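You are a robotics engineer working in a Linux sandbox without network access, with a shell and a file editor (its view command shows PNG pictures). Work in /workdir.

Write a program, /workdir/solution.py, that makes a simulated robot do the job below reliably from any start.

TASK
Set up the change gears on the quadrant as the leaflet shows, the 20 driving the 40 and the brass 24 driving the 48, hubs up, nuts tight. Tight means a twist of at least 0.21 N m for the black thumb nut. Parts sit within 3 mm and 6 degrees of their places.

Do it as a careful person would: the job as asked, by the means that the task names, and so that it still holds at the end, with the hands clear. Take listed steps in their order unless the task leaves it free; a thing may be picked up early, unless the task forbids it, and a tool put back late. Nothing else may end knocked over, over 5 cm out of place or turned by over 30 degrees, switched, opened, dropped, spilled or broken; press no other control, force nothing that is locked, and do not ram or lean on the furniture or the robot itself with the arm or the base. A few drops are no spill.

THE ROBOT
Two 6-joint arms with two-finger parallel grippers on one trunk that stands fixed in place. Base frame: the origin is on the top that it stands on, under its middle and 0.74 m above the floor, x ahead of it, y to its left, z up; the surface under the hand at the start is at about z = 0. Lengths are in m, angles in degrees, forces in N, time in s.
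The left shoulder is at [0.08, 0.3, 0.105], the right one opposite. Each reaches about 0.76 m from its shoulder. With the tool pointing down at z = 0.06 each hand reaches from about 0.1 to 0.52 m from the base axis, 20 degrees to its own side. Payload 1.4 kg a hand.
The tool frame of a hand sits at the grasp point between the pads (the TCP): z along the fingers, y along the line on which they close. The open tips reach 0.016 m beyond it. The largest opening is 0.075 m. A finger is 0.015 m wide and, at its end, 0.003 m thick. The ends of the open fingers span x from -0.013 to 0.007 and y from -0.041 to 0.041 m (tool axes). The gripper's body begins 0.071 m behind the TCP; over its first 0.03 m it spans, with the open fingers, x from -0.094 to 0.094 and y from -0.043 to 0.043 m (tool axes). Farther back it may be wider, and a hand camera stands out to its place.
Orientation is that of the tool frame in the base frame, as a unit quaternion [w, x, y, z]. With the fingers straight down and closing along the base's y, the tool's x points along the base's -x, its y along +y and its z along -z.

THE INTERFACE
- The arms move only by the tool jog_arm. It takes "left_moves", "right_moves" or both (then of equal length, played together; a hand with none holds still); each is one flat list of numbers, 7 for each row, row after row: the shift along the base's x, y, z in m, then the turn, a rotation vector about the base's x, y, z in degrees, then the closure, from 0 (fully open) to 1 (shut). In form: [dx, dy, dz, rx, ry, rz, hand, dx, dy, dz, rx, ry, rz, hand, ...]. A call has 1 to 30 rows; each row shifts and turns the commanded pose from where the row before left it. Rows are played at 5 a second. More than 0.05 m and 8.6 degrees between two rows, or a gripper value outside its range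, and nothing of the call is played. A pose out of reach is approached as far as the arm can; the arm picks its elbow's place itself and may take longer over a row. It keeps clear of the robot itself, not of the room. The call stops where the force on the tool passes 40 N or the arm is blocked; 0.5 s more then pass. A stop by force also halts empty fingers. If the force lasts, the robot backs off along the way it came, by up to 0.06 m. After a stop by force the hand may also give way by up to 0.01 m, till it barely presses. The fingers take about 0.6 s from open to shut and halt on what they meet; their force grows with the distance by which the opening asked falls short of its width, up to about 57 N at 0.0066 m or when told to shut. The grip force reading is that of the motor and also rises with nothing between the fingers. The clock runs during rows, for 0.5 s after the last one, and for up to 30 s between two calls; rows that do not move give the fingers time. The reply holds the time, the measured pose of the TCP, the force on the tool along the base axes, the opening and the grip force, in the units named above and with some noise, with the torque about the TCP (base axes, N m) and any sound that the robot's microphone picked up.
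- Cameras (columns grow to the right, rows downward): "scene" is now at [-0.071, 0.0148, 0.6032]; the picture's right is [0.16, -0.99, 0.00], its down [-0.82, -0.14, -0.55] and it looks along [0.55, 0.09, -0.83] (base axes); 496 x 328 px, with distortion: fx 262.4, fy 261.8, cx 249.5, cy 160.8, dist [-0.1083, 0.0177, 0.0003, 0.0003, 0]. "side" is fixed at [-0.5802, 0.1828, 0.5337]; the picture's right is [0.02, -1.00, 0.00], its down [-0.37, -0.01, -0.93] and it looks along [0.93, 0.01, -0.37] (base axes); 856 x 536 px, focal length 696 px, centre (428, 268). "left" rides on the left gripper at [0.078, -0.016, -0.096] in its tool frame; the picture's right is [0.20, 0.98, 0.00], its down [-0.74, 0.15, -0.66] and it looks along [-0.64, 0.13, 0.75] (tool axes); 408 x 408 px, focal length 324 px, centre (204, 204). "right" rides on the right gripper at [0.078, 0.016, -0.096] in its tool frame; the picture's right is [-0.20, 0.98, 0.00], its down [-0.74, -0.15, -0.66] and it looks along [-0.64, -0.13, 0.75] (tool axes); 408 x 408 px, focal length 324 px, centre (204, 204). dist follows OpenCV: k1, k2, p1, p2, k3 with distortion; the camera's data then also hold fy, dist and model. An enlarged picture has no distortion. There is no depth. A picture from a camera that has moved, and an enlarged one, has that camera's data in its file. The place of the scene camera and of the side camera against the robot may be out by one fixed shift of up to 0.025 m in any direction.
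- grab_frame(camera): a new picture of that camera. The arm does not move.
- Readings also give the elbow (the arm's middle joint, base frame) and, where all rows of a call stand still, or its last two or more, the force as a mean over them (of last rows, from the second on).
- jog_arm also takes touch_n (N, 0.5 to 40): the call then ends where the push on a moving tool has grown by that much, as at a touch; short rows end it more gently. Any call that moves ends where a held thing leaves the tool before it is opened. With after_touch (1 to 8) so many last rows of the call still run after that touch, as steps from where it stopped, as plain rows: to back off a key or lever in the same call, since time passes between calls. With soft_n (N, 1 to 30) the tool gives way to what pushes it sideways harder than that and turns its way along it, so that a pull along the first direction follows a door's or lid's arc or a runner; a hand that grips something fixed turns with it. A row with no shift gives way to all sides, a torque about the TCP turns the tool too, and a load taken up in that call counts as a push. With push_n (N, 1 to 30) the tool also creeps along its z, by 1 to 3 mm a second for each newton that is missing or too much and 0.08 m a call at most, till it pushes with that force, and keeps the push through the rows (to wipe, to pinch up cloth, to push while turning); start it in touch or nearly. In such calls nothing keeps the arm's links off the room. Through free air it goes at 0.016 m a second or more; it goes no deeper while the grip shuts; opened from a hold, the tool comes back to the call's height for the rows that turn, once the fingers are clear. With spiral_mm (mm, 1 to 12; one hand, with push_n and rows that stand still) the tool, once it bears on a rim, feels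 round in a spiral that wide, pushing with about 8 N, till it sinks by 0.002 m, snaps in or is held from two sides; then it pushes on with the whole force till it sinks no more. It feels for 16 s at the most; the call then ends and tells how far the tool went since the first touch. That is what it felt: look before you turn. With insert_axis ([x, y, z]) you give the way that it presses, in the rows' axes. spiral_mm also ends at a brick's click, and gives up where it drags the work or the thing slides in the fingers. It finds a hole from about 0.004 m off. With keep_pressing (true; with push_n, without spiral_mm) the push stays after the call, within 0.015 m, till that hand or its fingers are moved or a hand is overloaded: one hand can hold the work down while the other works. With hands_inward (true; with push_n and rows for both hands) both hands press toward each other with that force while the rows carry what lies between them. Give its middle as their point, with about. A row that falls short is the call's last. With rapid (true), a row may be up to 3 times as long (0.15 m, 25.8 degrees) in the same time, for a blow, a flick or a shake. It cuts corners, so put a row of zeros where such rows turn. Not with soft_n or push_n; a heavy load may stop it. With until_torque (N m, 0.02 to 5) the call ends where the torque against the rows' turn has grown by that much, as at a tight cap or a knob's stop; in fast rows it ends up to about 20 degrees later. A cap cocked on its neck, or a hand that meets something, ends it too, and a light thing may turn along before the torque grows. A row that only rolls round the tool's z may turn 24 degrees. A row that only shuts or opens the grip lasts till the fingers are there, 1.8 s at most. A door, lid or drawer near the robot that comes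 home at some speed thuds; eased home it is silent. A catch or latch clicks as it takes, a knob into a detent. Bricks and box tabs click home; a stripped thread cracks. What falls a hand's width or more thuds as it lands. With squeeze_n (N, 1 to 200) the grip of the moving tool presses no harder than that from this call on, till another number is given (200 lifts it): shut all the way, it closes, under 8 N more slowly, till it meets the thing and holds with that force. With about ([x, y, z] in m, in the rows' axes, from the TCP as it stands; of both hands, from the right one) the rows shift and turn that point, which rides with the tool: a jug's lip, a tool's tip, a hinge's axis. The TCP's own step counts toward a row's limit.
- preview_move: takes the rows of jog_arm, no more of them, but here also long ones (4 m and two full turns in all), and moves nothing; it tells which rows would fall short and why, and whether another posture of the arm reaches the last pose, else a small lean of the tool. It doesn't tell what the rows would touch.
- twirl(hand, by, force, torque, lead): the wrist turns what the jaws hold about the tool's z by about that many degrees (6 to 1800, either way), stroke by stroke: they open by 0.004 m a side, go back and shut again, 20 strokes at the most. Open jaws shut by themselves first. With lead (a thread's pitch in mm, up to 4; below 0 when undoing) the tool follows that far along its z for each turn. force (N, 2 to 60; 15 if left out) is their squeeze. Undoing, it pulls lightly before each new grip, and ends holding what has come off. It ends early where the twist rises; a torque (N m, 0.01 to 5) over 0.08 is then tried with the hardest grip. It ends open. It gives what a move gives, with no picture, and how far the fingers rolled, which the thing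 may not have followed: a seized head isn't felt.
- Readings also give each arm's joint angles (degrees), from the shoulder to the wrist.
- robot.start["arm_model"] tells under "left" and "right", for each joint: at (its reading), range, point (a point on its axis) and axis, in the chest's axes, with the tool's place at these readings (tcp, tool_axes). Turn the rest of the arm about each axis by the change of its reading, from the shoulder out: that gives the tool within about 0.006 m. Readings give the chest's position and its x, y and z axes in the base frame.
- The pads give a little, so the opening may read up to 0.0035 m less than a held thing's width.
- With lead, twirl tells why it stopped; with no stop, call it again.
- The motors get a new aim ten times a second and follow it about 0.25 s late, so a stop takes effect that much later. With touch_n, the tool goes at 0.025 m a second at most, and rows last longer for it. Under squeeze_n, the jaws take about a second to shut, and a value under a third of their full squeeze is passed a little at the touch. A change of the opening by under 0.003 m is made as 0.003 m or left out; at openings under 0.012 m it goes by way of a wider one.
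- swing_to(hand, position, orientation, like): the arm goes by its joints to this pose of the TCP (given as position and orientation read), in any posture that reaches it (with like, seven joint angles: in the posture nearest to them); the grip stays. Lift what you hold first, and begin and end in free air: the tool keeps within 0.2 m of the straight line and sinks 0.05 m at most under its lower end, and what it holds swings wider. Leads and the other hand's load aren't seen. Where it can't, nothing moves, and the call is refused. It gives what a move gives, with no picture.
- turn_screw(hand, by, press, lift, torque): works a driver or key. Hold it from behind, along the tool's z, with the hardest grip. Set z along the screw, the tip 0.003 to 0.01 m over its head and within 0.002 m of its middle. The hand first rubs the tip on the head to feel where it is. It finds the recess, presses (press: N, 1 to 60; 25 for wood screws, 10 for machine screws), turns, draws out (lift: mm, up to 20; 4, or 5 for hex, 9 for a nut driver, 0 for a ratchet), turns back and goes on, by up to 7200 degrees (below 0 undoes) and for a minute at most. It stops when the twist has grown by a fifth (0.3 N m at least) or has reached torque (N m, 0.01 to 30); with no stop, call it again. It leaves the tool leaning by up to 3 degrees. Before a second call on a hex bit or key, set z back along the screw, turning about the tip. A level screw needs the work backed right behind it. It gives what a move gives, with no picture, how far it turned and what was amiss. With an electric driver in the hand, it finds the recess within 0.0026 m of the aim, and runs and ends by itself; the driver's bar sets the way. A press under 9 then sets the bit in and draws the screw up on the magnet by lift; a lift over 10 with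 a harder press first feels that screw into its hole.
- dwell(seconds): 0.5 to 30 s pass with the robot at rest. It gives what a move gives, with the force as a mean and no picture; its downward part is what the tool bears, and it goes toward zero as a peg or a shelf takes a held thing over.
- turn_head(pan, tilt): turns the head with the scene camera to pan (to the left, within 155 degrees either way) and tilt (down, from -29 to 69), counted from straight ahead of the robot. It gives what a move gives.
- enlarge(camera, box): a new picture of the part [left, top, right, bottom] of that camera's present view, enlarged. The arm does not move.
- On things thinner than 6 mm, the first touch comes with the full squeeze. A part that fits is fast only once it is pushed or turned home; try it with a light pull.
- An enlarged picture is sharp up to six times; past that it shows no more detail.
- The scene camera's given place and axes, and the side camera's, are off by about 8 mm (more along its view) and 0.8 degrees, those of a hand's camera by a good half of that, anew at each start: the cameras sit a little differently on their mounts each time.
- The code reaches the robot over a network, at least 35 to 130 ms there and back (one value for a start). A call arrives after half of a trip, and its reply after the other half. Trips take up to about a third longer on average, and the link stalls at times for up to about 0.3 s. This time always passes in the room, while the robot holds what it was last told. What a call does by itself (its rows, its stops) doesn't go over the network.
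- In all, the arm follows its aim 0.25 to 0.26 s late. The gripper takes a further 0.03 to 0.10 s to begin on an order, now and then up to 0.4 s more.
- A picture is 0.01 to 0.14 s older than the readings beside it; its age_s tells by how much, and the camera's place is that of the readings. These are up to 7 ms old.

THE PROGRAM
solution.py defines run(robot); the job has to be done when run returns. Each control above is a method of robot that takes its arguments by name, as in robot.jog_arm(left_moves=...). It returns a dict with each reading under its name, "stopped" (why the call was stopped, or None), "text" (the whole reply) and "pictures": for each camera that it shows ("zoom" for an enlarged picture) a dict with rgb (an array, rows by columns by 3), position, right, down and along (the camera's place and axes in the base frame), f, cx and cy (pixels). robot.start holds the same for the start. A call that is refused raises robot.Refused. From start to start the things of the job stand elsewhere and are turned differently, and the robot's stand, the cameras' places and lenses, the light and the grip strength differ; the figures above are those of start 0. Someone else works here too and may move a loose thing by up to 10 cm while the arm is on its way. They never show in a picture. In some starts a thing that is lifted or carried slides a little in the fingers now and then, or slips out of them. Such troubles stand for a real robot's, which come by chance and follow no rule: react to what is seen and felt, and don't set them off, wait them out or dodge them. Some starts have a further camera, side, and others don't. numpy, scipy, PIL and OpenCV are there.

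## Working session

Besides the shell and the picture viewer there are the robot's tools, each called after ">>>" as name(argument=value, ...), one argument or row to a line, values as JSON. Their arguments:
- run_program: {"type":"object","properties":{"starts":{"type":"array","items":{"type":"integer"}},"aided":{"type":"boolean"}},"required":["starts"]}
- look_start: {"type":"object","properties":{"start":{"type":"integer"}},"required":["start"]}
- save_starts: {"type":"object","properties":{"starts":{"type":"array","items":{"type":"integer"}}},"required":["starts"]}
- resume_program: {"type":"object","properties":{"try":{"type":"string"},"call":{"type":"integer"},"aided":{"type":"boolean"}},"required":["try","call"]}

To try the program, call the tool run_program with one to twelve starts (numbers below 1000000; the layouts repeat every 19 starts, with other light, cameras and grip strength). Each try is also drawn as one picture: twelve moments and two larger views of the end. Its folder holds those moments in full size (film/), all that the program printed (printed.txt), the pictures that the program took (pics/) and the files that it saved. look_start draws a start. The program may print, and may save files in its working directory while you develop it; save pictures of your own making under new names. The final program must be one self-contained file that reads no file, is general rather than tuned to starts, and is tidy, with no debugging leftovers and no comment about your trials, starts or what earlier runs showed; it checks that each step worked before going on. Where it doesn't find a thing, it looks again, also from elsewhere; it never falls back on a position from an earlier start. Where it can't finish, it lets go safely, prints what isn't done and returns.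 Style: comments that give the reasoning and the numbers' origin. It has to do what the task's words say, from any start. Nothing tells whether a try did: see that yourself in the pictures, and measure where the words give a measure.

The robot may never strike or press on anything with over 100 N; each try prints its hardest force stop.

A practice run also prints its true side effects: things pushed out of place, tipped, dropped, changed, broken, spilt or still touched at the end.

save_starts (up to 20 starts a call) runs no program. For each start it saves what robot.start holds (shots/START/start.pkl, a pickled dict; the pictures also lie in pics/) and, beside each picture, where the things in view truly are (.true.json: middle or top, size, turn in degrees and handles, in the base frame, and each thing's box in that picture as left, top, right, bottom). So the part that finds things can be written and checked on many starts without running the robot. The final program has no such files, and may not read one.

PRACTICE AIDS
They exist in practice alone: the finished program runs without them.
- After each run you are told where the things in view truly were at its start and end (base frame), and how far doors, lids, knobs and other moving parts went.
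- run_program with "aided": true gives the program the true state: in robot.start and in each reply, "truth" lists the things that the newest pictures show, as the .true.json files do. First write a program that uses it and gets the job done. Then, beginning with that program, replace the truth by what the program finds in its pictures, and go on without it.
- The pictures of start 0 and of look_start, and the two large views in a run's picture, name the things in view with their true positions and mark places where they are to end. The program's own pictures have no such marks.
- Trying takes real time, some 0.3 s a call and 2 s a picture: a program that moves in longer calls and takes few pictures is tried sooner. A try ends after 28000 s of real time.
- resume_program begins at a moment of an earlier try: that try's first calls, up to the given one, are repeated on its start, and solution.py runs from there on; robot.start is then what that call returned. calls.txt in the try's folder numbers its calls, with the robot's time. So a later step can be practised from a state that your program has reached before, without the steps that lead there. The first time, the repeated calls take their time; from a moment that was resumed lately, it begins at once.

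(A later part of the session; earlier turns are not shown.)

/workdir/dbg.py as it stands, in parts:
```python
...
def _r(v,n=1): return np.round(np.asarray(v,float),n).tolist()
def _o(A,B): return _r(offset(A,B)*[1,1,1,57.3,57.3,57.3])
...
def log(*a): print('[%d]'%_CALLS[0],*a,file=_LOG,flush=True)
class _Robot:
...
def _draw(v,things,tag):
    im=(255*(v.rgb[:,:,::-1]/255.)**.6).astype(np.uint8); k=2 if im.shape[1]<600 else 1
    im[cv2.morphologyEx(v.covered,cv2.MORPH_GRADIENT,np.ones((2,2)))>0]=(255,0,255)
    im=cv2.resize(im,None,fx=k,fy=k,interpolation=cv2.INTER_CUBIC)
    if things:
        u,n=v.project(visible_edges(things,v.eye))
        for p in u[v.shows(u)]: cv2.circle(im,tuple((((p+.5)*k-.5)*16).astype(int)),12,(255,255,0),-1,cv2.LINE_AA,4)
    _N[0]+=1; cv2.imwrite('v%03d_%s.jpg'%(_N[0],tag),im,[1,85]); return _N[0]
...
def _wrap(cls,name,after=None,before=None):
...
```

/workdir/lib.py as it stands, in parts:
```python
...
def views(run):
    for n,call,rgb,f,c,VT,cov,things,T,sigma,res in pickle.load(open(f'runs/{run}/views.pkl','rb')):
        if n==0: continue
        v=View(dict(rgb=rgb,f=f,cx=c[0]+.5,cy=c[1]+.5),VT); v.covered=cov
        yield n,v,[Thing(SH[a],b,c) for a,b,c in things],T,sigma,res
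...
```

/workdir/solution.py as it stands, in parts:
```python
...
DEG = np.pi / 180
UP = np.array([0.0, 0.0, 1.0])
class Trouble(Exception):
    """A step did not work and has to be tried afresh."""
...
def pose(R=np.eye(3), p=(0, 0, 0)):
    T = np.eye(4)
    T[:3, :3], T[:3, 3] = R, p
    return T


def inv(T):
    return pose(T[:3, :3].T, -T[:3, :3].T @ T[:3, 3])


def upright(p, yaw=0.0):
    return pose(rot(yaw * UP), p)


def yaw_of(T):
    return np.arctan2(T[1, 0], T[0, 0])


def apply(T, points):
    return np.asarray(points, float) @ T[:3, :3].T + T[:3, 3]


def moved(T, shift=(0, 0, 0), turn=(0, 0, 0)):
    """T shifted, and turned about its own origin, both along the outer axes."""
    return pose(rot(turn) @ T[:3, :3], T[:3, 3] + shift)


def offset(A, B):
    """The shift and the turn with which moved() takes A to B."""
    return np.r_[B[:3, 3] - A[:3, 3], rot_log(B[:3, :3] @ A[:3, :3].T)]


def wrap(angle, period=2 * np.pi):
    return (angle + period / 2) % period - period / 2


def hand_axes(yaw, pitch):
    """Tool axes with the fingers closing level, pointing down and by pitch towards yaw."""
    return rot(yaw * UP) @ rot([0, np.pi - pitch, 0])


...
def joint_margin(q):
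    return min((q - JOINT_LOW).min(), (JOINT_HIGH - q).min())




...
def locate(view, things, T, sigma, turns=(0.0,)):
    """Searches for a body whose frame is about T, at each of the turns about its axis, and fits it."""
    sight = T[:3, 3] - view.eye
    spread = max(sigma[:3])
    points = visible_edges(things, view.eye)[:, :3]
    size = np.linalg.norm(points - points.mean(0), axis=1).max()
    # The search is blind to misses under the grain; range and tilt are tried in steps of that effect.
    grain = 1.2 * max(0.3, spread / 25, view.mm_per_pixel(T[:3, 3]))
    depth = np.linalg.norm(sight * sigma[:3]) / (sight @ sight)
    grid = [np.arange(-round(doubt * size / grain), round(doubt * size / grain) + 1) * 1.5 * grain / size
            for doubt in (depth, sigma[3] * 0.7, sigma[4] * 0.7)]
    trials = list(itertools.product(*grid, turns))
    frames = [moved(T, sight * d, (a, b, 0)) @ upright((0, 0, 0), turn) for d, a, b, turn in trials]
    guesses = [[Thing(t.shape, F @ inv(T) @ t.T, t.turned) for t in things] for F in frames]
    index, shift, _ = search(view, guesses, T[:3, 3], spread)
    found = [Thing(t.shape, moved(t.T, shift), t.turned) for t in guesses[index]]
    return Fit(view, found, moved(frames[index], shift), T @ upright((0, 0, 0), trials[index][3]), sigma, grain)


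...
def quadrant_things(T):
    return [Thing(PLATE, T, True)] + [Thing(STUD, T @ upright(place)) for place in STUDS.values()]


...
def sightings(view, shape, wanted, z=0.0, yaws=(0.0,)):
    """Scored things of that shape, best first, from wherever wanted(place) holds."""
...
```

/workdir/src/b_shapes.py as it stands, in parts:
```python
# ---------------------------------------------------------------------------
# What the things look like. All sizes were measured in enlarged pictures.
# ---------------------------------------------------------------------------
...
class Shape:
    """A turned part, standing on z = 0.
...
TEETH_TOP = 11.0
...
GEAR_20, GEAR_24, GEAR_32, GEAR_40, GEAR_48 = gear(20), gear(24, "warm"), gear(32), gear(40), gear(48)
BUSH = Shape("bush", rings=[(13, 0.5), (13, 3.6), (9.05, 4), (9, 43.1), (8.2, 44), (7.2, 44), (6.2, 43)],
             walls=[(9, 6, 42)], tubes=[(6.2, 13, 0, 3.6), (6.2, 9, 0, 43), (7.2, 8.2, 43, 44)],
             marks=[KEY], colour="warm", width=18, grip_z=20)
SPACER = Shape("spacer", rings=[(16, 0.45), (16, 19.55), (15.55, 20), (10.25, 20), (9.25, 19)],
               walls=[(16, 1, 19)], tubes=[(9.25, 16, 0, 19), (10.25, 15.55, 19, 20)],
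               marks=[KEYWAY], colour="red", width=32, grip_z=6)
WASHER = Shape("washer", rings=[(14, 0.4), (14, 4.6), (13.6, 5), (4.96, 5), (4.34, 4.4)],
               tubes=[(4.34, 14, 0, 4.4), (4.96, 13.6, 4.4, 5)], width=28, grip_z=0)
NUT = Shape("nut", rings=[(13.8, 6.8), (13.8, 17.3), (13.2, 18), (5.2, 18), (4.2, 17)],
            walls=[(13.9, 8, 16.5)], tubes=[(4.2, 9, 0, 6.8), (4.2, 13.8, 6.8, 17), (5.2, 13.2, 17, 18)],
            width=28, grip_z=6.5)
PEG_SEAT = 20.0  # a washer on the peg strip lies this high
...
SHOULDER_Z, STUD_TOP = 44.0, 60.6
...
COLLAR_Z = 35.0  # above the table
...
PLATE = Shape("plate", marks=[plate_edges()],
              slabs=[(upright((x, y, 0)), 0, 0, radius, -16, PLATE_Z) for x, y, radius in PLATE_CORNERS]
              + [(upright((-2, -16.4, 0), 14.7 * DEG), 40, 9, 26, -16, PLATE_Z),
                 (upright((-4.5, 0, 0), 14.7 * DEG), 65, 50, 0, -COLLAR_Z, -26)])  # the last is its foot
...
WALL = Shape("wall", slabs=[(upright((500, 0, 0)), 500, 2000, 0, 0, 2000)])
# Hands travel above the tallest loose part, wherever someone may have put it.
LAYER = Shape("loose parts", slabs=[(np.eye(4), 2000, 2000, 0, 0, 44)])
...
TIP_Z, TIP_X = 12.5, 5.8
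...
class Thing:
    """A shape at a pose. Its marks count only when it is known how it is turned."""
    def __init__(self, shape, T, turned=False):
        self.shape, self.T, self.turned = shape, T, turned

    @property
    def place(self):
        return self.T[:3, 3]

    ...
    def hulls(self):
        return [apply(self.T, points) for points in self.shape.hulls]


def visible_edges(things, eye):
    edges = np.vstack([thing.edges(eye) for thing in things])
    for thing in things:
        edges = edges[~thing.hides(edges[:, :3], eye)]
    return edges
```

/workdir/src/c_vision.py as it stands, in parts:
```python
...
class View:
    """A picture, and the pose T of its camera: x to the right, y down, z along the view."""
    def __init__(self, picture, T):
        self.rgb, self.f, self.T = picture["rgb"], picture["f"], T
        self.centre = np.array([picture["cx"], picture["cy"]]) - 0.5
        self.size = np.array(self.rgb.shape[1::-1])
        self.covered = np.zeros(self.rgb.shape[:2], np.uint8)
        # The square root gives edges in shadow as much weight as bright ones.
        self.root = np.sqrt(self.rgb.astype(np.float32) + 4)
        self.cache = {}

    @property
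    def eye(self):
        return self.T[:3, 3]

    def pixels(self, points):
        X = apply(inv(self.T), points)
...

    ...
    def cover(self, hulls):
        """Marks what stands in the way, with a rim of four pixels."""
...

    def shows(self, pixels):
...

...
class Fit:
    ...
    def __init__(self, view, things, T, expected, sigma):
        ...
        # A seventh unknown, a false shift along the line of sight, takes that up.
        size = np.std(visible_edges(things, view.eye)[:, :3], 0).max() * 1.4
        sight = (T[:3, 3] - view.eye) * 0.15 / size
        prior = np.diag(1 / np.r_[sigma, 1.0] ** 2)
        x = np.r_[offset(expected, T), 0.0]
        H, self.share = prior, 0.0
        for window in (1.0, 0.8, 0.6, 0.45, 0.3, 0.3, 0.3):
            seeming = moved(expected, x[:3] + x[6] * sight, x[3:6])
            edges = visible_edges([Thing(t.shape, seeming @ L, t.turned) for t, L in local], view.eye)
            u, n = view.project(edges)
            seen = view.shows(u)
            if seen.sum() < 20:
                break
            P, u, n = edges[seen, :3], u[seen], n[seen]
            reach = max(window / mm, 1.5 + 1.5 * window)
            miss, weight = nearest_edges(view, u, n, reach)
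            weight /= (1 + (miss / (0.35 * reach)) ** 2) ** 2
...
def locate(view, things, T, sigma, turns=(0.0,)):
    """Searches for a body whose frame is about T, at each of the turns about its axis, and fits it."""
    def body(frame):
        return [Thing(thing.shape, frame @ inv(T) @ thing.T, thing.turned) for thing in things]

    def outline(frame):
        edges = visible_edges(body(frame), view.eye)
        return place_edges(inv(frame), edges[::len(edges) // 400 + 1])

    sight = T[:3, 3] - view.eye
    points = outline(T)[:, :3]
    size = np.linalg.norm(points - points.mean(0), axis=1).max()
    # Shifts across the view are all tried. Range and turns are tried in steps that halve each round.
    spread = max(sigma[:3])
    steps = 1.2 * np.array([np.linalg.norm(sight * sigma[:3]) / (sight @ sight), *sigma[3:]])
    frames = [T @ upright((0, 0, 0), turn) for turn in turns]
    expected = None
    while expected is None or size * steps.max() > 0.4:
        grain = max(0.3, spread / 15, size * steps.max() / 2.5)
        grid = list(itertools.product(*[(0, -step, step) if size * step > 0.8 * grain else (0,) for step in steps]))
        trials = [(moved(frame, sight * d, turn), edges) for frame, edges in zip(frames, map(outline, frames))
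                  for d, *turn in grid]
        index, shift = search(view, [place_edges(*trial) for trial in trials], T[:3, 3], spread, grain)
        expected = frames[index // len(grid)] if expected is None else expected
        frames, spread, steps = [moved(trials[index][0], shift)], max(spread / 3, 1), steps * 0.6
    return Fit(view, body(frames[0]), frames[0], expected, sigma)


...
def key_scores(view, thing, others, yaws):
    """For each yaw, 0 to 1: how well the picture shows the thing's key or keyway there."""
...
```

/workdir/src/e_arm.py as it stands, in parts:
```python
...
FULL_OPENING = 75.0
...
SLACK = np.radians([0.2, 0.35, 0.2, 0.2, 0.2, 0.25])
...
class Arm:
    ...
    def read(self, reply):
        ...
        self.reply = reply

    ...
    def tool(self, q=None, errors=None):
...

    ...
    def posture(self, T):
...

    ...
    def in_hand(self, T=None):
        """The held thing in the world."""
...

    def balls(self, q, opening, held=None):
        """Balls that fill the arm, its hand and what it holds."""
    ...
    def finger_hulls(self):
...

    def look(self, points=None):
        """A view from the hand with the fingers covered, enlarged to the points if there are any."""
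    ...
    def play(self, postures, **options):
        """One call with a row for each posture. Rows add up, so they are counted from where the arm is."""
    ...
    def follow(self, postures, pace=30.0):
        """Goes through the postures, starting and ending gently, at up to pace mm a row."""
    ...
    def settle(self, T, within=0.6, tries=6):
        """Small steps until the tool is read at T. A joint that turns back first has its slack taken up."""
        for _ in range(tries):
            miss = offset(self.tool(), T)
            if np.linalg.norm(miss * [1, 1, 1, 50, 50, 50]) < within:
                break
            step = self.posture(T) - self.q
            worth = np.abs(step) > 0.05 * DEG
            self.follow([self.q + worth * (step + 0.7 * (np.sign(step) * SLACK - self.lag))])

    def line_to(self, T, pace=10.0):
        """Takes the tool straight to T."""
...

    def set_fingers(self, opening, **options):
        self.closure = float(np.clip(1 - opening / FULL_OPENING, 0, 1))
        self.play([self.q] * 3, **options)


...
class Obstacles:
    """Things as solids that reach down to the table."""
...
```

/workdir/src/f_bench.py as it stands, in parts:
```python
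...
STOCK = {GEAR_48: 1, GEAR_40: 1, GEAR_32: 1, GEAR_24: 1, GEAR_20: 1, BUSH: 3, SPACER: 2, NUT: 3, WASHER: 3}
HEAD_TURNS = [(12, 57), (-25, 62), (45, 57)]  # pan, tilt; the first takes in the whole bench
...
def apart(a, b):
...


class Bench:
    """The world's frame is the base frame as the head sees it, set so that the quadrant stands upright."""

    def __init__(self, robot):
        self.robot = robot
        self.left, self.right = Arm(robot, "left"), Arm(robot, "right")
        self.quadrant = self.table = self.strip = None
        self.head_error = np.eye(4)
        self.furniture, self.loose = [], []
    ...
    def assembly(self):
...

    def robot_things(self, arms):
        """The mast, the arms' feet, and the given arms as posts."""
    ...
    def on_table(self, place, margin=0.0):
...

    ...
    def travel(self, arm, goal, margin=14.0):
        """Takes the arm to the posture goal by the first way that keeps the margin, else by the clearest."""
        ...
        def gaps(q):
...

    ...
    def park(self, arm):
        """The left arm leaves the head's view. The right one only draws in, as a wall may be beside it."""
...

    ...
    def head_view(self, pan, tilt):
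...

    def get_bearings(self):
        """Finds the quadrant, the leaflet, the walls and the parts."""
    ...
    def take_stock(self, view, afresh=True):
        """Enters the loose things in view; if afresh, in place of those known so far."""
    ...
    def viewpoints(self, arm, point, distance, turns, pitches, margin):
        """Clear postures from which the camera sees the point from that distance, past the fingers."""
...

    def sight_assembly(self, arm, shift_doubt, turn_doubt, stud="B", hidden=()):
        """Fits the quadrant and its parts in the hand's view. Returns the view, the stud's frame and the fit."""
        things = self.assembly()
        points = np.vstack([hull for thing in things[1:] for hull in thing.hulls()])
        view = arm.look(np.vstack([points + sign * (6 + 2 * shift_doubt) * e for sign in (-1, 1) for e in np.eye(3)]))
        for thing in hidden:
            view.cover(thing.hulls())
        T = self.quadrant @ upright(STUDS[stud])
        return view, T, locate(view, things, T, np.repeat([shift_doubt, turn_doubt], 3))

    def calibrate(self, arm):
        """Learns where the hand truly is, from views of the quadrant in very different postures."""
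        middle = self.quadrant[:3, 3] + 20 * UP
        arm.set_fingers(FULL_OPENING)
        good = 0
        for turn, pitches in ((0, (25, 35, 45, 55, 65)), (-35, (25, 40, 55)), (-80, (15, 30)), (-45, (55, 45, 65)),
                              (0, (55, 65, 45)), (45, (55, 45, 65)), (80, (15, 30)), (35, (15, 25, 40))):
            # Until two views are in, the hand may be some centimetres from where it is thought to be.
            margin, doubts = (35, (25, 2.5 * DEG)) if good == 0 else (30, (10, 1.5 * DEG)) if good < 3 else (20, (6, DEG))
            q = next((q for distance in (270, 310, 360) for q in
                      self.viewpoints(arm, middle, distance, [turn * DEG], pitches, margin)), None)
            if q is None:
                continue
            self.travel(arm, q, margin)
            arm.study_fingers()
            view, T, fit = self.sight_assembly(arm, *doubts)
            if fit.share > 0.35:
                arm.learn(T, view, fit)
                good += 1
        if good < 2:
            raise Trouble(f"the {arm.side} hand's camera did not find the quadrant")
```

```bash
cd /workdir
cat > src/g_hands.py <<'E'
# ---------------------------------------------------------------------------
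# Picking parts up and putting them down
# ---------------------------------------------------------------------------

LIFT = 62.0  # takes a part and the fingers above all loose parts
GRASP_PITCHES = np.radians([8, 16, 25, 35, 45, 52])  # the far parts can only be reached with a leaning hand


def grasp_pose(part, yaw, pitch):
    """The more the hand leans, the nearer the part's axis comes to the lowest corner of the tips."""
    R, x = hand_axes(yaw, pitch), TIP_X * min(1, pitch / (45 * DEG))
    return pose(R, part.place + UP * (part.shape.grip_z + (TIP_X - x) * np.sin(pitch)) - R @ (x, 0, TIP_Z))


def above(T, height):
    return moved(T, UP * height)


def look_pose(T):
    """Above a grasp, and drawn back so far that the camera has the whole part in view."""
    return moved(T, LIFT * (UP - 0.6 * T[:3, 2] * (1, 1, 0) / -T[2, 2]))


def around(thing, margin):
    points = np.vstack(thing.hulls())
    return np.vstack([points + margin * step for step in (*np.eye(3), *-np.eye(3))])


def locate_part(view, part, sigma):
    """Fits a part. A gear's teeth count too, and only tell its yaw to within a tooth."""
    teeth, sigma = part.shape.teeth, np.array(sigma, float)
    if not teeth:
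        return locate(view, [Thing(part.shape, part.T)], part.T, sigma)
    turns = (0.0,) if part.turned else np.arange(-3, 3) * np.pi / 3 / teeth
    return locate(view, [Thing(part.shape, part.T, True)], part.T, sigma, turns)


class Hands(Bench):

    def awkwardness(self, arm, poses, obstacles, opening, held=None):
        """0 for poses with ample room in the joints and round the hand, infinite for impossible ones."""
        postures = [arm.posture(T) for T in poses]
        margin = min(joint_margin(q) for q in postures) / DEG
        if margin < 2.5:
            return np.inf
        gap = min(obstacles.gaps(arm.balls(q, opening, held)).min() for q in postures)
        if gap < 2:
            return np.inf
        return 0.4 * max(0, 7 - margin) + 0.5 * max(0, 12 - gap) + (postures[0][5] / (70 * DEG)) ** 2

    def grasps(self, arm, part, also=()):
        """Costs and tool poses for gripping the part, the cheapest first."""
        on_strip = part.shape is WASHER and part.place[2] > PEG_SEAT / 2
        obstacles = self.obstacles(arm, [part, self.strip] if on_strip else [part], also)
        found = []
        for pitch, turn in itertools.product(GRASP_PITCHES, np.arange(-120, 121, 10) * DEG):
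            yaw = arm.heading(part.place) + turn
            T = grasp_pose(part, yaw, pitch)
            cost = pitch / (12 * DEG) + self.awkwardness(
                arm, [T, above(T, 25), above(T, LIFT), look_pose(T)], obstacles, part.shape.width + 14)
            if part.shape is BUSH:  # more than 37 degrees from the hand's plane, the key meets a pad
                cost += 0.15 * max(0, abs(wrap(yaw - yaw_of(part.T), np.pi)) / DEG - 25) * part.seen
            if cost < np.inf:
                found.append((cost, T))
        return sorted(found, key=lambda pair: pair[0])

    # -- finding parts ------------------------------------------------------

    def missing(self):
        known = self.loose + self.assembly() + [arm.held for arm in (self.left, self.right) if arm.held]
        return [shape for shape, count in STOCK.items()
                if shape is not GEAR_32 and sum(thing.shape is shape for thing in known) < count]

    def search_bench(self, with_head=True):
        """Looks for the parts that are not accounted for: from the head, then with a hand round the quadrant."""
        arm = self.left
        if with_head and self.missing():
            self.park(arm)
            self.take_stock(self.head_view(*HEAD_TURNS[0]))
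        for (x, y), turn in itertools.product([(30, -50), (0, 0), (-110, -60), (110, 0), (60, -130)], (0, -75, 75)):
            if not self.missing():
                return
            spot = apply(self.quadrant, (x, y, -COLLAR_Z))
            q = next(self.viewpoints(arm, spot, 270, [turn * DEG], (0, 8, 16, 25), 15), None)
            if q is not None:
                self.travel(arm, q)
                self.take_stock(arm.look(), afresh=False)
        for turn in HEAD_TURNS[1:]:
            if self.missing():
                self.park(arm)
                self.take_stock(self.head_view(*turn), afresh=False)

    def examine(self, arm, part):
        """Measures the part from the hand. If it is gone, the search for it begins."""
        wide = arm.look()
        for thing in self.assembly():
            wide.cover(thing.hulls())
        found = sightings(wide, part.shape, lambda place, give: apart(place, part.place) < 18 + give, part.place[2])
        if found and found[0][0] > 0.3:
            near = Thing(part.shape, moved(part.T, found[0][1].place - part.place))
            view = arm.look(around(near, 7))
            for thing in self.assembly():
                if np.linalg.norm(thing.place - view.eye) < np.linalg.norm(near.place - view.eye):
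                    view.cover(thing.hulls())
            fit = locate_part(view, near, (4, 4, 2.5, 0.005, 0.005, 0.02))
            if fit.share > 0.3:
                if part.shape in (NUT, WASHER):
                    yaw, part.turned = 0.0, False
                else:
                    yaw = key_yaw(view, Thing(part.shape, fit.seeming))
                    if yaw is None and part.turned and apart(fit.T[:3, 3], part.place) < 4:
                        yaw = yaw_of(fit.T) if part.shape.teeth else yaw_of(part.T)
                    part.turned = yaw is not None
                if yaw is None:  # a key that cannot be seen is on the far side
                    yaw = np.arctan2(*(part.place - view.eye)[1::-1])
                part.T, part.seen = upright(fit.T[:3, 3], yaw), True
                return
        self.loose.remove(part)
        self.take_stock(wide, afresh=False)
        self.search_bench()
        raise Trouble(f"the {part.shape.name} is not where it was")

    # -- gripping -----------------------------------------------------------

    def take(self, arm, part, T):
        """From above the part: grips it with the tool at T, and lifts it."""
        shape = part.shape
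        arm.line_to(above(T, 25), 15)
        arm.settle(above(T, 25), 1.5, 2)
        arm.line_to(T, 6)
        arm.settle(T, 1.0, 4)
        arm.set_fingers(0, squeeze_n=shape.squeeze)
        # The pads give, so the opening reads up to 3.5 mm less than the width.
        if not shape.width - 5 < arm.opening < shape.width + 4.5:
            arm.set_fingers(shape.width + 14)
            arm.line_to(above(T, LIFT))
            raise Trouble(f"the fingers did not get hold of the {shape.name}")
        # The flat pads centre the part and set its axis parallel to them.
        grip = inv(arm.tool()) @ part.T
        grip = moved(grip, (0, -grip[1, 3], 0), np.cross(grip[:3, 2], grip[:3, 2] * (1, 0, 1)))
        arm.held = Thing(shape, grip, part.turned)
        self.loose.remove(part)
        arm.line_to(above(T, 20), 6)
        arm.line_to(above(T, LIFT))
        arm.settle(above(T, LIFT), 4, 2)
        self.check_grip(arm)

    def check_grip(self, arm):
        """Measures how the part sits between the fingers; it may have slid."""
        held = arm.held
        if arm.opening > held.shape.width - 5:
            view = arm.look(around(arm.in_hand(), 6))
            view.T = arm.mount()
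            for doubt, tilt in ((1.2, 1.5), (4, 6)):
                fit = locate_part(view, held, (doubt, 0.5, doubt, 0.4 * DEG, tilt * DEG, 0.7 * DEG))
                if fit.share > 0.35:
                    held.T = fit.T
                    return
        raise Trouble(f"the {held.shape.name} is not seen in the hand")

    def let_go(self, arm, rise):
        """Opens the fingers a little and takes them straight up."""
        width, arm.held = arm.held.shape.width, None
        arm.set_fingers(width + 12)
        arm.line_to(above(arm.tool(), rise))

    # -- bringing parts nearer ----------------------------------------------

    def free_spots(self, arm, origin, key=None):
        """Costs and poses for the held part, on free cloth where the left hand can grip it from any side."""
        shape, found = arm.held.shape, []
        obstacles, crowd = self.obstacles(arm), self.obstacles(self.right, also=self.finished())
        for radius, heading in itertools.product(range(230, 411, 20), np.arange(-80, 60, 5) * DEG):
            spot = self.left.origin * (1, 1, 0) + radius * np.array([np.cos(heading), np.sin(heading), 0])
            room = self.room(spot) - shape.radius
            if room > 18 and self.on_table(spot, shape.radius + 40):
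                found.append((0.1 * max(0, 50 - room) + apart(spot, origin) / 150 + ((radius - 320) / 80) ** 2, spot))
        options = []
        for cost, spot in sorted(found, key=lambda pair: pair[0]):
            for yaw in np.arange(0, 360, 20) * DEG:
                T = upright(spot, yaw) @ inv(arm.held.T)
                extra = self.awkwardness(arm, [T, above(T, 25), above(T, LIFT)], obstacles, shape.width + 12)
                if extra < np.inf:
                    options.append((cost + extra + (0 if key is None else abs(wrap(yaw - key))), upright(spot, yaw)))
            if len(options) > 60:
                break
        return sorted(options, key=lambda pair: pair[0])

    def room(self, spot):
        things = self.finished() + self.furniture + self.loose + [self.strip] * bool(self.strip) + self.robot_things([])
        return Obstacles(things).gaps(np.array([[*spot[:2], -5, 0]])).min()

    def put_down(self, arm, key=None):
        """Stands the held part on a free spot. Returns it."""
        spots = self.free_spots(arm, arm.in_hand().place, key)
        if not spots:
            raise Trouble(f"there is no free spot for the {arm.held.shape.name}")
        spot = spots[0][1]
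        self.travel(arm, arm.posture(above(spot @ inv(arm.held.T), LIFT)))
        self.check_grip(arm)
        T = spot @ inv(arm.held.T)
        arm.line_to(above(T, LIFT - 6))
        arm.settle(above(T, LIFT - 6), 3, 2)
        arm.line_to(above(T, 45))
        if arm.press_down(45 + 12) > 12 + 7:
            arm.line_to(above(T, LIFT))
            self.loose.append(Thing(UNKNOWN, spot))
            raise Trouble("something is in the way on the table")
        part = arm.in_hand()
        part.T = upright(part.place * (1, 1, 0), yaw_of(part.T))
        self.loose.append(part)
        self.let_go(arm, LIFT)
        return part
E
cat > src/h_job.py <<'E'
# ---------------------------------------------------------------------------
# The job
# ---------------------------------------------------------------------------

# The leaflet's steps 2 to 8. Stud A is 60 mm from the middle stud B (20 + 40 teeth), and C 72 mm (24 + 48).
STEPS = ([(BUSH, stud) for stud in "ABC"]
         + [(GEAR_20, "A"), (SPACER, "C"), (GEAR_40, "B"), (SPACER, "A"), (GEAR_24, "B"), (GEAR_48, "C")]
         + [(WASHER, stud) for stud in "ABC"] + [(NUT, stud) for stud in "ABC"])
SEATS = [0.0, 4.0, 24.0, 44.0, 49.0]  # heights above the collar, from the bush up to the nut
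DRIVERS = {GEAR_40: GEAR_20, GEAR_48: GEAR_24}
HOVER = STUD_TOP + 14


class Job(Hands):

    def stud_pose(self, stud, height, yaw):
        return upright(apply(self.quadrant, STUDS[stud]) + UP * height, yaw)

    def finished(self):
        """The assembly as it will be."""
        return quadrant_things(self.quadrant) + [
            Thing(shape, self.stud_pose(stud, SEATS[level], 0))
            for stud in STUDS for level, shape in enumerate(shape for shape, at in STEPS if at == stud)]

    def key(self, shape, stud):
        """The yaw that the part needs on the stud, or None if any will do."""
        return yaw_of(self.stacks[stud][0].T) if shape.teeth or shape is SPACER else None

    def seating(self, held, stud):
        """The cost and the yaw of the best way to put the held part on the stud."""
        arm, key = self.left, self.key(held.shape, stud)
        own = self.stud_pose(stud, 0, 0)[:3, 3]
        obstacles = self.obstacles(arm, [t for t in self.assembly() if t.shape is not PLATE and apart(t.place, own) < 5])
        options = []
        for yaw in np.arange(0, 360, 15) * DEG if key is None or not held.turned else [key]:
            poses = [self.stud_pose(stud, z, yaw) @ inv(held.T) for z in (SEATS[len(self.stacks[stud])], HOVER)]
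            cost = self.awkwardness(arm, poses, obstacles, held.shape.width + 12)
            if held.shape is BUSH:  # the key has to be seen later, so it had better face the robot
                cost += 1 + np.cos(yaw - arm.heading(own))
            options.append((cost, yaw))
        return min(options)

    def plan(self, part, stud):
        """The arm and the grasp for the part, and whether it can go on the stud from that grasp."""
        grasps = self.grasps(self.left, part)
        best = (np.inf, None)
        for cost, T in grasps:
            if stud and cost < best[0] and T[2, 2] < -np.cos(27 * DEG):
                cost += self.seating(Thing(part.shape, inv(T) @ part.T, part.turned), stud)[0]
                best = min(best, (cost, T), key=lambda pair: pair[0])
        if best[0] < (np.inf if part.relays > 1 else 9):
            return self.left, best[1], True
        options = [(cost, self.left, T) for cost, T in grasps[:1]]
        if not options or options[0][0] > 7:
            options += [(cost + 3, self.right, T) for cost, T in self.grasps(self.right, part)[:1]]
        if not options:
            raise Trouble(f"neither hand can get at the {part.shape.name}")
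        return (*min(options, key=lambda option: option[0])[1:], False)

    def pick(self, part, stud):
        """Picks the part up, for the stud if it can. Returns the arm, and whether it could."""
        arm, T, direct = self.plan(part, stud)
        if arm is self.right:
            self.park(self.left)
            if not arm.sights:
                arm.origin = arm.origin + self.left.errors[6:9]
                self.calibrate(arm)
        arm.set_fingers(part.shape.width + 14)
        for looks in range(4):
            self.travel(arm, arm.posture(look_pose(T)))
            self.examine(arm, part)
            if direct and not part.turned and self.key(part.shape, stud) is not None:
                self.find_keyway(arm, part)
            planned, new, direct = self.plan(part, stud)
            if planned is not arm:
                raise Trouble(f"the {part.shape.name} needs the other hand")
            T, miss = new, offset(arm.tool(), look_pose(new))
            if np.linalg.norm(miss[:3]) < 20 and np.linalg.norm(miss[3:]) < (12 + 10 * looks) * DEG:
                self.take(arm, part, T)
                return arm, direct
        raise Trouble(f"no steady grasp was found for the {part.shape.name}")

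    def find_keyway(self, arm, part):
        for turn in np.radians([60, -60, 0, 100, -100]):
            q = next(self.viewpoints(arm, part.place + 15 * UP, 195, [turn], (0, 10, 20), 10), None)
            if q is not None:
                self.travel(arm, q)
                self.examine(arm, part)
                if part.turned:
                    return
        raise Trouble(f"the keyway of the {part.shape.name} was not seen")

    def relay(self, arm, part, key=None):
        self.put_down(arm, key if arm.held.turned else None).relays = part.relays + 1
        if arm is self.right:
            self.park(arm)

    def fetch(self, shape, stud):
        """Ends with such a part in the left hand, held so that it can go on the stud."""
        while True:
            parts = [part for part in self.loose if part.shape is shape]
            if not parts:
                self.search_bench()
                raise Trouble(f"no {shape.name} was found")
            part = min(parts, key=lambda part: (-part.relays, apart(part.place, self.quadrant[:3, 3])))
            if part.relays > 3:
                raise Trouble(f"the {shape.name} cannot be turned the right way")
            arm, direct = self.pick(part, stud)
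            if direct:
                return
            self.relay(arm, part, self.key(shape, stud))

    # -- looking at the assembly --------------------------------------------

    def inspect(self, stud):
        """Measures the key's direction on the stud and the turn of its gears. Returns how high its last part sits."""
        arm, stack = self.left, self.stacks[stud]
        bush, part = stack[0], stack[-1]
        arm.set_fingers(FULL_OPENING)
        # The camera is behind the hand, so it faces the key when the hand points the opposite way.
        facing = wrap(yaw_of(bush.T) + np.pi - arm.heading(bush.place)) if len(stack) < 3 else 0.0
        turns = sorted(np.arange(-105, 106, 35) * DEG, key=lambda turn: abs(wrap(turn - facing)) + 0.3 * abs(turn))
        for turn in turns[:1] + turns[2::2] + turns[1::2]:
            q = next(self.viewpoints(arm, bush.place + 28 * UP, 205, [turn], (20, 12, 30), 12), None)
            if q is None:
                continue
            self.travel(arm, q)
            stack.pop()
            view, T, fit = self.sight_assembly(arm, 3, 0.7 * DEG, stud, [part])
            others = self.assembly()
            stack.append(part)
            if fit.share < 0.3:
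                continue
            to_world = T @ inv(fit.T)
            view = arm.look(apply(inv(to_world), np.vstack([around(thing, 5) for thing in (bush, part)])))
            view.T = to_world @ view.T
            seated = Thing(part.shape, self.stud_pose(stud, SEATS[len(stack) - 1], yaw_of(part.T)))
            fit = locate_part(view, seated, (0.6, 0.6, 5, 0.01, 0.01, 0.02), others)
            if fit.share < 0.3:
                continue
            part.T = upright((*seated.place[:2], fit.T[2, 3]), yaw_of(fit.T))
            if len(stack) < 3:
                fit = locate_part(view, bush, (0.5, 0.5, 0.5, 0.005, 0.005, 0.02), [t for t in self.assembly() if t is not bush])
                yaw = key_yaw(view, Thing(BUSH, fit.seeming), stack[1:])
                if yaw is None:
                    continue
                bush.T = upright(bush.place, yaw)
            return part.place[2] - seated.place[2]
        raise Trouble(f"stud {stud} could not be made out")

    def share_in_view(self, arm, T):
        """How much of the assembly the camera would see past the held part with the tool at T."""
        view = View(self.robot.start["pictures"][arm.side], T @ arm.mount())
        view.cover([apply(T, hull) for hull in arm.finger_hulls()] + arm.in_hand(T).hulls())
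        return view.shows(view.pixels(visible_edges(self.assembly(), view.eye)[:, :3])).mean()

    def take_aim(self, arm, stud, T):
        """Brings the tool to T. Returns the map from the world to where the arm, with its load, finds the stud."""
        obstacles = self.obstacles(arm)
        stops = [T]
        if self.share_in_view(arm, T) < 0.3:  # a large gear hides the quadrant, so it stops beside it first
            beside = [moved(T, np.cross(T[:3, 1], UP) * x + T[:3, 1] * y) for x in (0, -40, 40) for y in (-110, -80, 80, 110)]
            beside = [P for P in beside if self.awkwardness(arm, [P], obstacles, arm.opening, arm.held) < 5]
            stops = sorted(beside, key=lambda P: -self.share_in_view(arm, P))[:1] + stops
        to_arm, doubts, seen = np.eye(4), (3.5, 0.8 * DEG), False
        for stop in stops:
            self.travel(arm, arm.posture(to_arm @ stop))
            arm.settle(to_arm @ stop, 3, 2)
            self.check_grip(arm)
            view, frame, fit = self.sight_assembly(arm, *doubts, stud, [arm.in_hand()], to_arm)
            if fit.share > 0.3:
                to_arm, doubts, seen = fit.T @ inv(frame), (1.0, 0.2 * DEG), True
        if not seen:
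            raise Trouble(f"stud {stud} was not seen from the hand")
        return to_arm

    # -- mounting -----------------------------------------------------------

    def meshing_yaw(self, shape, stud, yaw):
        """The yaw nearest to the given one at which a gap of the gear faces a tooth of its driver."""
        driver = next(thing for thing in self.assembly() if thing.shape is DRIVERS[shape])
        line = np.arctan2(*(self.stud_pose(stud, 0, 0)[:3, 3] - driver.place)[1::-1])
        phase = driver.shape.teeth * (yaw_of(driver.T) - line) + shape.teeth * (yaw - line - np.pi) - np.pi
        return yaw - wrap(phase) / shape.teeth

    def mount(self, stud):
        """Slides the held part down the stud, and lets go when it is home."""
        arm, stack = self.left, self.stacks[stud]
        shape, seat = arm.held.shape, SEATS[len(stack)]
        cost, yaw = self.seating(arm.held, stud)
        to_arm = self.take_aim(arm, stud, self.stud_pose(stud, HOVER, yaw) @ inv(arm.held.T))

        def tool_at(height):
            return to_arm @ self.stud_pose(stud, height, yaw) @ inv(arm.held.T)

        def height():
            return apply(inv(to_arm), arm.in_hand().place)[2] - COLLAR_Z

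        def slide_to(level):
            for attempt in range(8):
                arm.press_down(height() - level + 1)
                if height() < level + 1.8:
                    return
                arm.wiggle(arm.in_hand().place, 1 + 0.25 * attempt, (3 + attempt) * DEG * (self.key(shape, stud) is not None))
            arm.line_to(tool_at(HOVER), 6)
            raise Trouble(f"the {shape.name} sticks on stud {stud}")

        # Washers and nuts first meet the thread, the other parts the shoulder or the bush's top.
        entry = STUD_TOP if shape in (WASHER, NUT) else SHOULDER_Z
        for level in sorted({STUD_TOP + 5, entry + 5}, reverse=True):
            arm.line_to(tool_at(level), 6)
            arm.settle(tool_at(level), 1.0, 4)
        if shape in DRIVERS:
            slide_to(seat + TEETH_TOP + 2.5)
            arm.turn_about(arm.in_hand().place, self.meshing_yaw(shape, stud, yaw) - yaw)
        slide_to(seat)
        yaw = yaw_of(inv(to_arm) @ arm.in_hand().T)
        stack.append(Thing(shape, self.stud_pose(stud, seat, yaw), bool(shape.teeth)))
        self.let_go(arm, max(15, STUD_TOP + 8 - seat - shape.grip_z))
E
python3 - <<'E'
s=open('/workdir/src/e_arm.py').read()
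s=s.replace('''    def set_fingers(self''','''    def press_down(self, depth):
        """Goes down by depth, or until it is held up. Returns how much of the way is left."""
        goal, behind = self.tool()[2, 3] - depth, 0.0
        while behind < 6 and (left := self.tool()[2, 3] - goal) > 0.5:
            step = min(left + 0.5, 4)
            self.line_to(moved(self.tool(), -step * UP), 4)
            behind += step - (left - self.tool()[2, 3] + goal)
        if behind > 2:  # takes the push off again
            self.line_to(moved(self.tool(), (behind - 2) * UP), 4)
        return self.tool()[2, 3] - goal

    def turn_about(self, point, angle):
        self.line_to(upright(point, angle) @ inv(upright(point)) @ self.tool(), 6)

    def wiggle(self, point, radius, angle):
        """Bears down a little, and takes the point twice round a small circle while turning to and fro."""
        start, t = inv(upright(point)) @ self.tool(), np.linspace(0, 2 * np.pi, 25)[1:]
        swell = np.minimum(1, np.minimum(t, 2 * np.pi - t) / 0.6)
        shifts = np.c_[radius * np.cos(2 * t), radius * np.sin(2 * t), -4 + 0 * t] * swell[:, None]
        self.play([self.posture(upright(point + shift, angle * np.sin(a)) @ start) for shift, a in zip(shifts, t)])

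    def set_fingers(self''')
s=s.replace('''            self.follow([self.q + worth * (step + 0.7 * (np.sign(step) * SLACK - self.lag))])''','''            self.follow([self.q + 0.8 * step + 0.5 * worth * (np.sign(step) * SLACK - self.lag)])''').replace("worth = np.abs(step) > 0.05 * DEG","worth = np.abs(step) > 0.15 * DEG")
open('/workdir/src/e_arm.py','w').write(s)
s=open('/workdir/src/b_shapes.py').read()
s=s.replace('''        self.shape, self.T, self.turned = shape, T, turned
''','''        self.shape, self.T, self.turned = shape, T, turned
        self.seen, self.relays = False, 0  # whether a hand has looked at it, and how often it was moved nearer
''')
s=s.replace('''# Hands travel above''','''UNKNOWN = Shape("unknown thing", tubes=[(0, 50, 0, 44)])
# Hands travel above''').replace("width=28, grip_z=0)","width=28, grip_z=0.8)")
open('/workdir/src/b_shapes.py','w').write(s)
s=open('/workdir/src/f_bench.py').read()
a=s.index("    def sight_assembly"); b=s.index("    def calibrate")
s=s[:a]+'''    def sight_assembly(self, arm, shift_doubt, turn_doubt, stud="B", hidden=(), to_arm=np.eye(4)):
        """Fits the quadrant and its parts in the hand's view. Returns the view, the stud's frame and the fit."""
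        things = [Thing(thing.shape, to_arm @ thing.T, thing.turned) for thing in self.assembly()]
        view = arm.look(np.vstack([around(thing, 6 + 2 * shift_doubt) for thing in things[1:]]))
        for thing in hidden:
            view.cover(thing.hulls())
        T = self.quadrant @ upright(STUDS[stud])
        return view, T, locate(view, things, to_arm @ T, np.repeat([shift_doubt, turn_doubt], 3))

'''+s[b:]
s=s.replace('''class Bench:''','''def around(thing, margin):
    points = np.vstack(thing.hulls())
    return np.vstack([points + margin * step for step in (*np.eye(3), *-np.eye(3))])


class Bench:''')
open('/workdir/src/f_bench.py','w').write(s)
s=open('/workdir/src/g_hands.py').read()
a=s.index("def around("); b=s.index("class Hands")
s=s[:a]+'''def locate_part(view, part, sigma, others=()):
    """Fits a part among others that stay put. A gear's teeth only tell its yaw to within a tooth."""
    teeth = part.shape.teeth
    turns = np.arange(-3, 3) * np.pi / 3 / teeth if teeth and not part.turned else (0.0,)
    view.others = others
    return locate(view, [Thing(part.shape, part.T, bool(teeth))], part.T, np.array(sigma), turns)


'''+s[b:]
s=s.replace('''            for thing in self.assembly():
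                if np.linalg.norm(thing.place - view.eye) < np.linalg.norm(near.place - view.eye):
                    view.cover(thing.hulls())
            fit = locate_part(view, near, (4, 4, 2.5, 0.005, 0.005, 0.02))''','''            others = [thing for thing in self.assembly() + self.loose if thing is not part]
            fit = locate_part(view, near, (4, 4, 2.5, 0.005, 0.005, 0.02), others)''')
s=s.replace("obstacles, crowd = self.obstacles(arm), self.obstacles(self.right, also=self.finished())","obstacles = self.obstacles(arm)\n        crowd = Obstacles(self.finished() + self.furniture + self.loose + self.robot_things([]) + [self.strip] * bool(self.strip))")
s=s.replace("room = self.room(spot) - shape.radius","room = crowd.gaps(np.array([[*spot, shape.radius]])).min()")
a=s.index("    def room("); b=s.index("    def put_down"); s=s[:a]+s[b:]
open('/workdir/src/g_hands.py','w').write(s)
s=open('/workdir/src/c_vision.py').read()
s=s.replace("        self.cache = {}\n","        self.others = ()  # things that may hide what is being fitted\n        self.cache = {}\n")
s=s.replace("edges = visible_edges([Thing(t.shape, seeming @ L, t.turned) for t, L in local], view.eye)","edges = visible_edges([Thing(t.shape, seeming @ L, t.turned) for t, L in local], view.eye, view.others)")
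s=s.replace("edges = visible_edges(body(frame), view.eye)","edges = visible_edges(body(frame), view.eye, view.others)")
s=s.replace("    points = outline(T)[:, :3]\n","    points = visible_edges(things, view.eye)[:, :3]\n")
open('/workdir/src/c_vision.py','w').write(s)
s=open('/workdir/src/b_shapes.py').read()
s=s.replace('''def visible_edges(things, eye):
    edges = np.vstack([thing.edges(eye) for thing in things])
    for thing in things:''','''def visible_edges(things, eye, others=()):
    edges = np.vstack([thing.edges(eye) for thing in things])
    for thing in (*things, *others):''')
open('/workdir/src/b_shapes.py','w').write(s)
s=open('/workdir/dbg.py').read()
s=s.replace("visible_edges(things,v.eye)","visible_edges(things,v.eye,v.others)")
s+='''
_wrap(Job,'plan',lambda s,r,part,stud:(part.shape.name,_r(part.place),round(yaw_of(part.T)/DEG),part.turned,r[0].side,'direct',r[2],'q',_r(r[0].posture(r[1])/DEG,0),'pitch',round(np.arccos(-r[1][2,2])/DEG)))
_wrap(Job,'take',lambda s,r,arm,part,T:('opening',round(arm.opening,1),'held',_r(arm.held.place),'tilt',round(np.arccos(-arm.held.T[2,2])/DEG,1)))
_wrap(Job,'inspect',lambda s,r,stud:(stud,round(r,1),[round(yaw_of(t.T)/DEG,1) for t in s.stacks[stud]]))
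_wrap(Job,'put_down',lambda s,r,*a:(_r(r.place),round(yaw_of(r.T)/DEG)))
_wrap(Job,'mount',lambda s,r,stud:'done',lambda s,stud:(s.left.held.shape.name,stud))
_wrap(Job,'take_aim',lambda s,r,arm,stud,T:(_o(s.stud_pose(stud,44,0),r@s.stud_pose(stud,44,0)),'q',_r(arm.q/DEG,0)))
_wrap(Arm,'wiggle',lambda s,r,*a:(_r(s.in_hand().place),s.reply[s.side+'_ft_force']))
_wrap(Arm,'press_down',lambda s,r,d:('depth %.1f left %.1f'%(d,r),_r(s.in_hand().place) if s.held else _r(s.tool()[:3,3]),s.reply[s.side+'_ft_force']))
_key_yaw=key_yaw
def key_yaw(view,thing,others=()):
    y=_key_yaw(view,thing,others); yaws=yaw_of(thing.T)+np.linspace(0,2*np.pi,thing.shape.teeth or 240,endpoint=False); sc=key_scores(view,thing,others,yaws); b=yaws[sc.argmax()]
    log('  key',None if y is None else round(wrap(y)/DEG,1),'best %.0f %.2f rival %.2f az %.0f'%(wrap(b)/DEG,sc.max(),sc[np.abs(wrap(yaws-b))>25*DEG].max(),wrap(b-np.arctan2(*(view.eye-thing.place)[1::-1]))/DEG)); return y
'''
open('/workdir/dbg.py','w').write(s)
E
cat > exp5.py <<'E'
def run(robot):
    robot=_Robot(robot)
    try:
        b=Job(robot); b.get_bearings(); b.calibrate(b.left); arm=b.left; b.search_bench(False)
        for shape,stud in STEPS[:12]:
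            log('=====',shape.name,stud)
            for k in range(3):
                try:
                    if b.key(shape,stud) is not None and not arm.held: b.inspect(stud)
                    if not arm.held: b.fetch(shape,stud)
                    b.mount(stud); break
                except Trouble as e: log('TROUBLE',e)
            else: break
            b.inspect(stud)
        b.park(arm)
    except Exception: log(_tb.format_exc()); print(_tb.format_exc()[-200:])
    _pickle.dump(_VIEWS,open('views.pkl','wb'))
E
./mk.sh exp5.py
```

```text
(no output)
```

>>> run_program(
  starts=[0],
)

```text
start 0: the program ran to its end; ended at 115 s after 59 calls; force stops 0; side effects: none; picture: runs/010_start0/film.png
truly, at the start (base frame, m): keyed bush middle [0.324, 0.422, 0.022], turned -97.0 degrees; gear washer middle [0.242, -0.023, 0.023], turned -142.0 degrees; keyed bush middle [0.4, 0.309, 0.022], turned 38.0 degrees; gear washer middle [0.204, -0.053, 0.023], turned -142.0 degrees; keyed bush middle [0.333, 0.273, 0.022], turned 61.0 degrees; gear washer middle [0.167, -0.083, 0.023], turned -142.0 degrees; twenty tooth gear middle [0.574, 0.445, 0.01], turned 73.0 degrees; forty tooth gear middle [0.496, 0.365, 0.01], turned 119.0 degrees; twenty-four tooth gear middle [0.517, 0.132, 0.01], turned 42.0 degrees; forty-eight tooth gear middle [0.325, -0.085, 0.01], turned -126.0 degrees; red gear spacer middle [0.179, -0.182, 0.01], turned -141.0 degrees; red gear spacer middle [0.449, 0.045, 0.01], turned -76.0 degrees; black thumb nut middle [0.287, 0.034, 0.009], turned 21.0 degrees; black thumb nut middle [0.395, -0.002, 0.009], turned -144.0 degrees; black thumb nut middle [0.252, -0.162, 0.009], turned 41.0 degrees;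 peg strip middle [0.204, -0.053, 0.012], turned -142.0 degrees
truly, at the end (base frame, m): keyed bush middle [0.324, 0.422, 0.022], turned -97.0 degrees; gear washer middle [0.242, -0.023, 0.023], turned -142.0 degrees; keyed bush middle [0.4, 0.309, 0.022], turned 38.0 degrees; gear washer middle [0.204, -0.053, 0.023], turned -142.0 degrees; keyed bush middle [0.267, 0.259, 0.022], turned 77.0 degrees; gear washer middle [0.167, -0.083, 0.023], turned -142.0 degrees; twenty tooth gear middle [0.574, 0.445, 0.01], turned 73.0 degrees; forty tooth gear middle [0.496, 0.365, 0.01], turned 119.0 degrees; twenty-four tooth gear middle [0.517, 0.132, 0.01], turned 42.0 degrees; forty-eight tooth gear middle [0.325, -0.085, 0.01], turned -126.0 degrees; red gear spacer middle [0.179, -0.182, 0.01], turned -141.0 degrees; red gear spacer middle [0.449, 0.045, 0.01], turned -76.0 degrees; black thumb nut middle [0.287, 0.034, 0.009], turned 21.0 degrees; black thumb nut middle [0.395, -0.002, 0.009], turned -144.0 degrees; black thumb nut middle [0.252, -0.162, 0.009], turned 41.0 degrees; peg strip middle [0.204, -0.053, 0.012], turned -142.0 degrees
```

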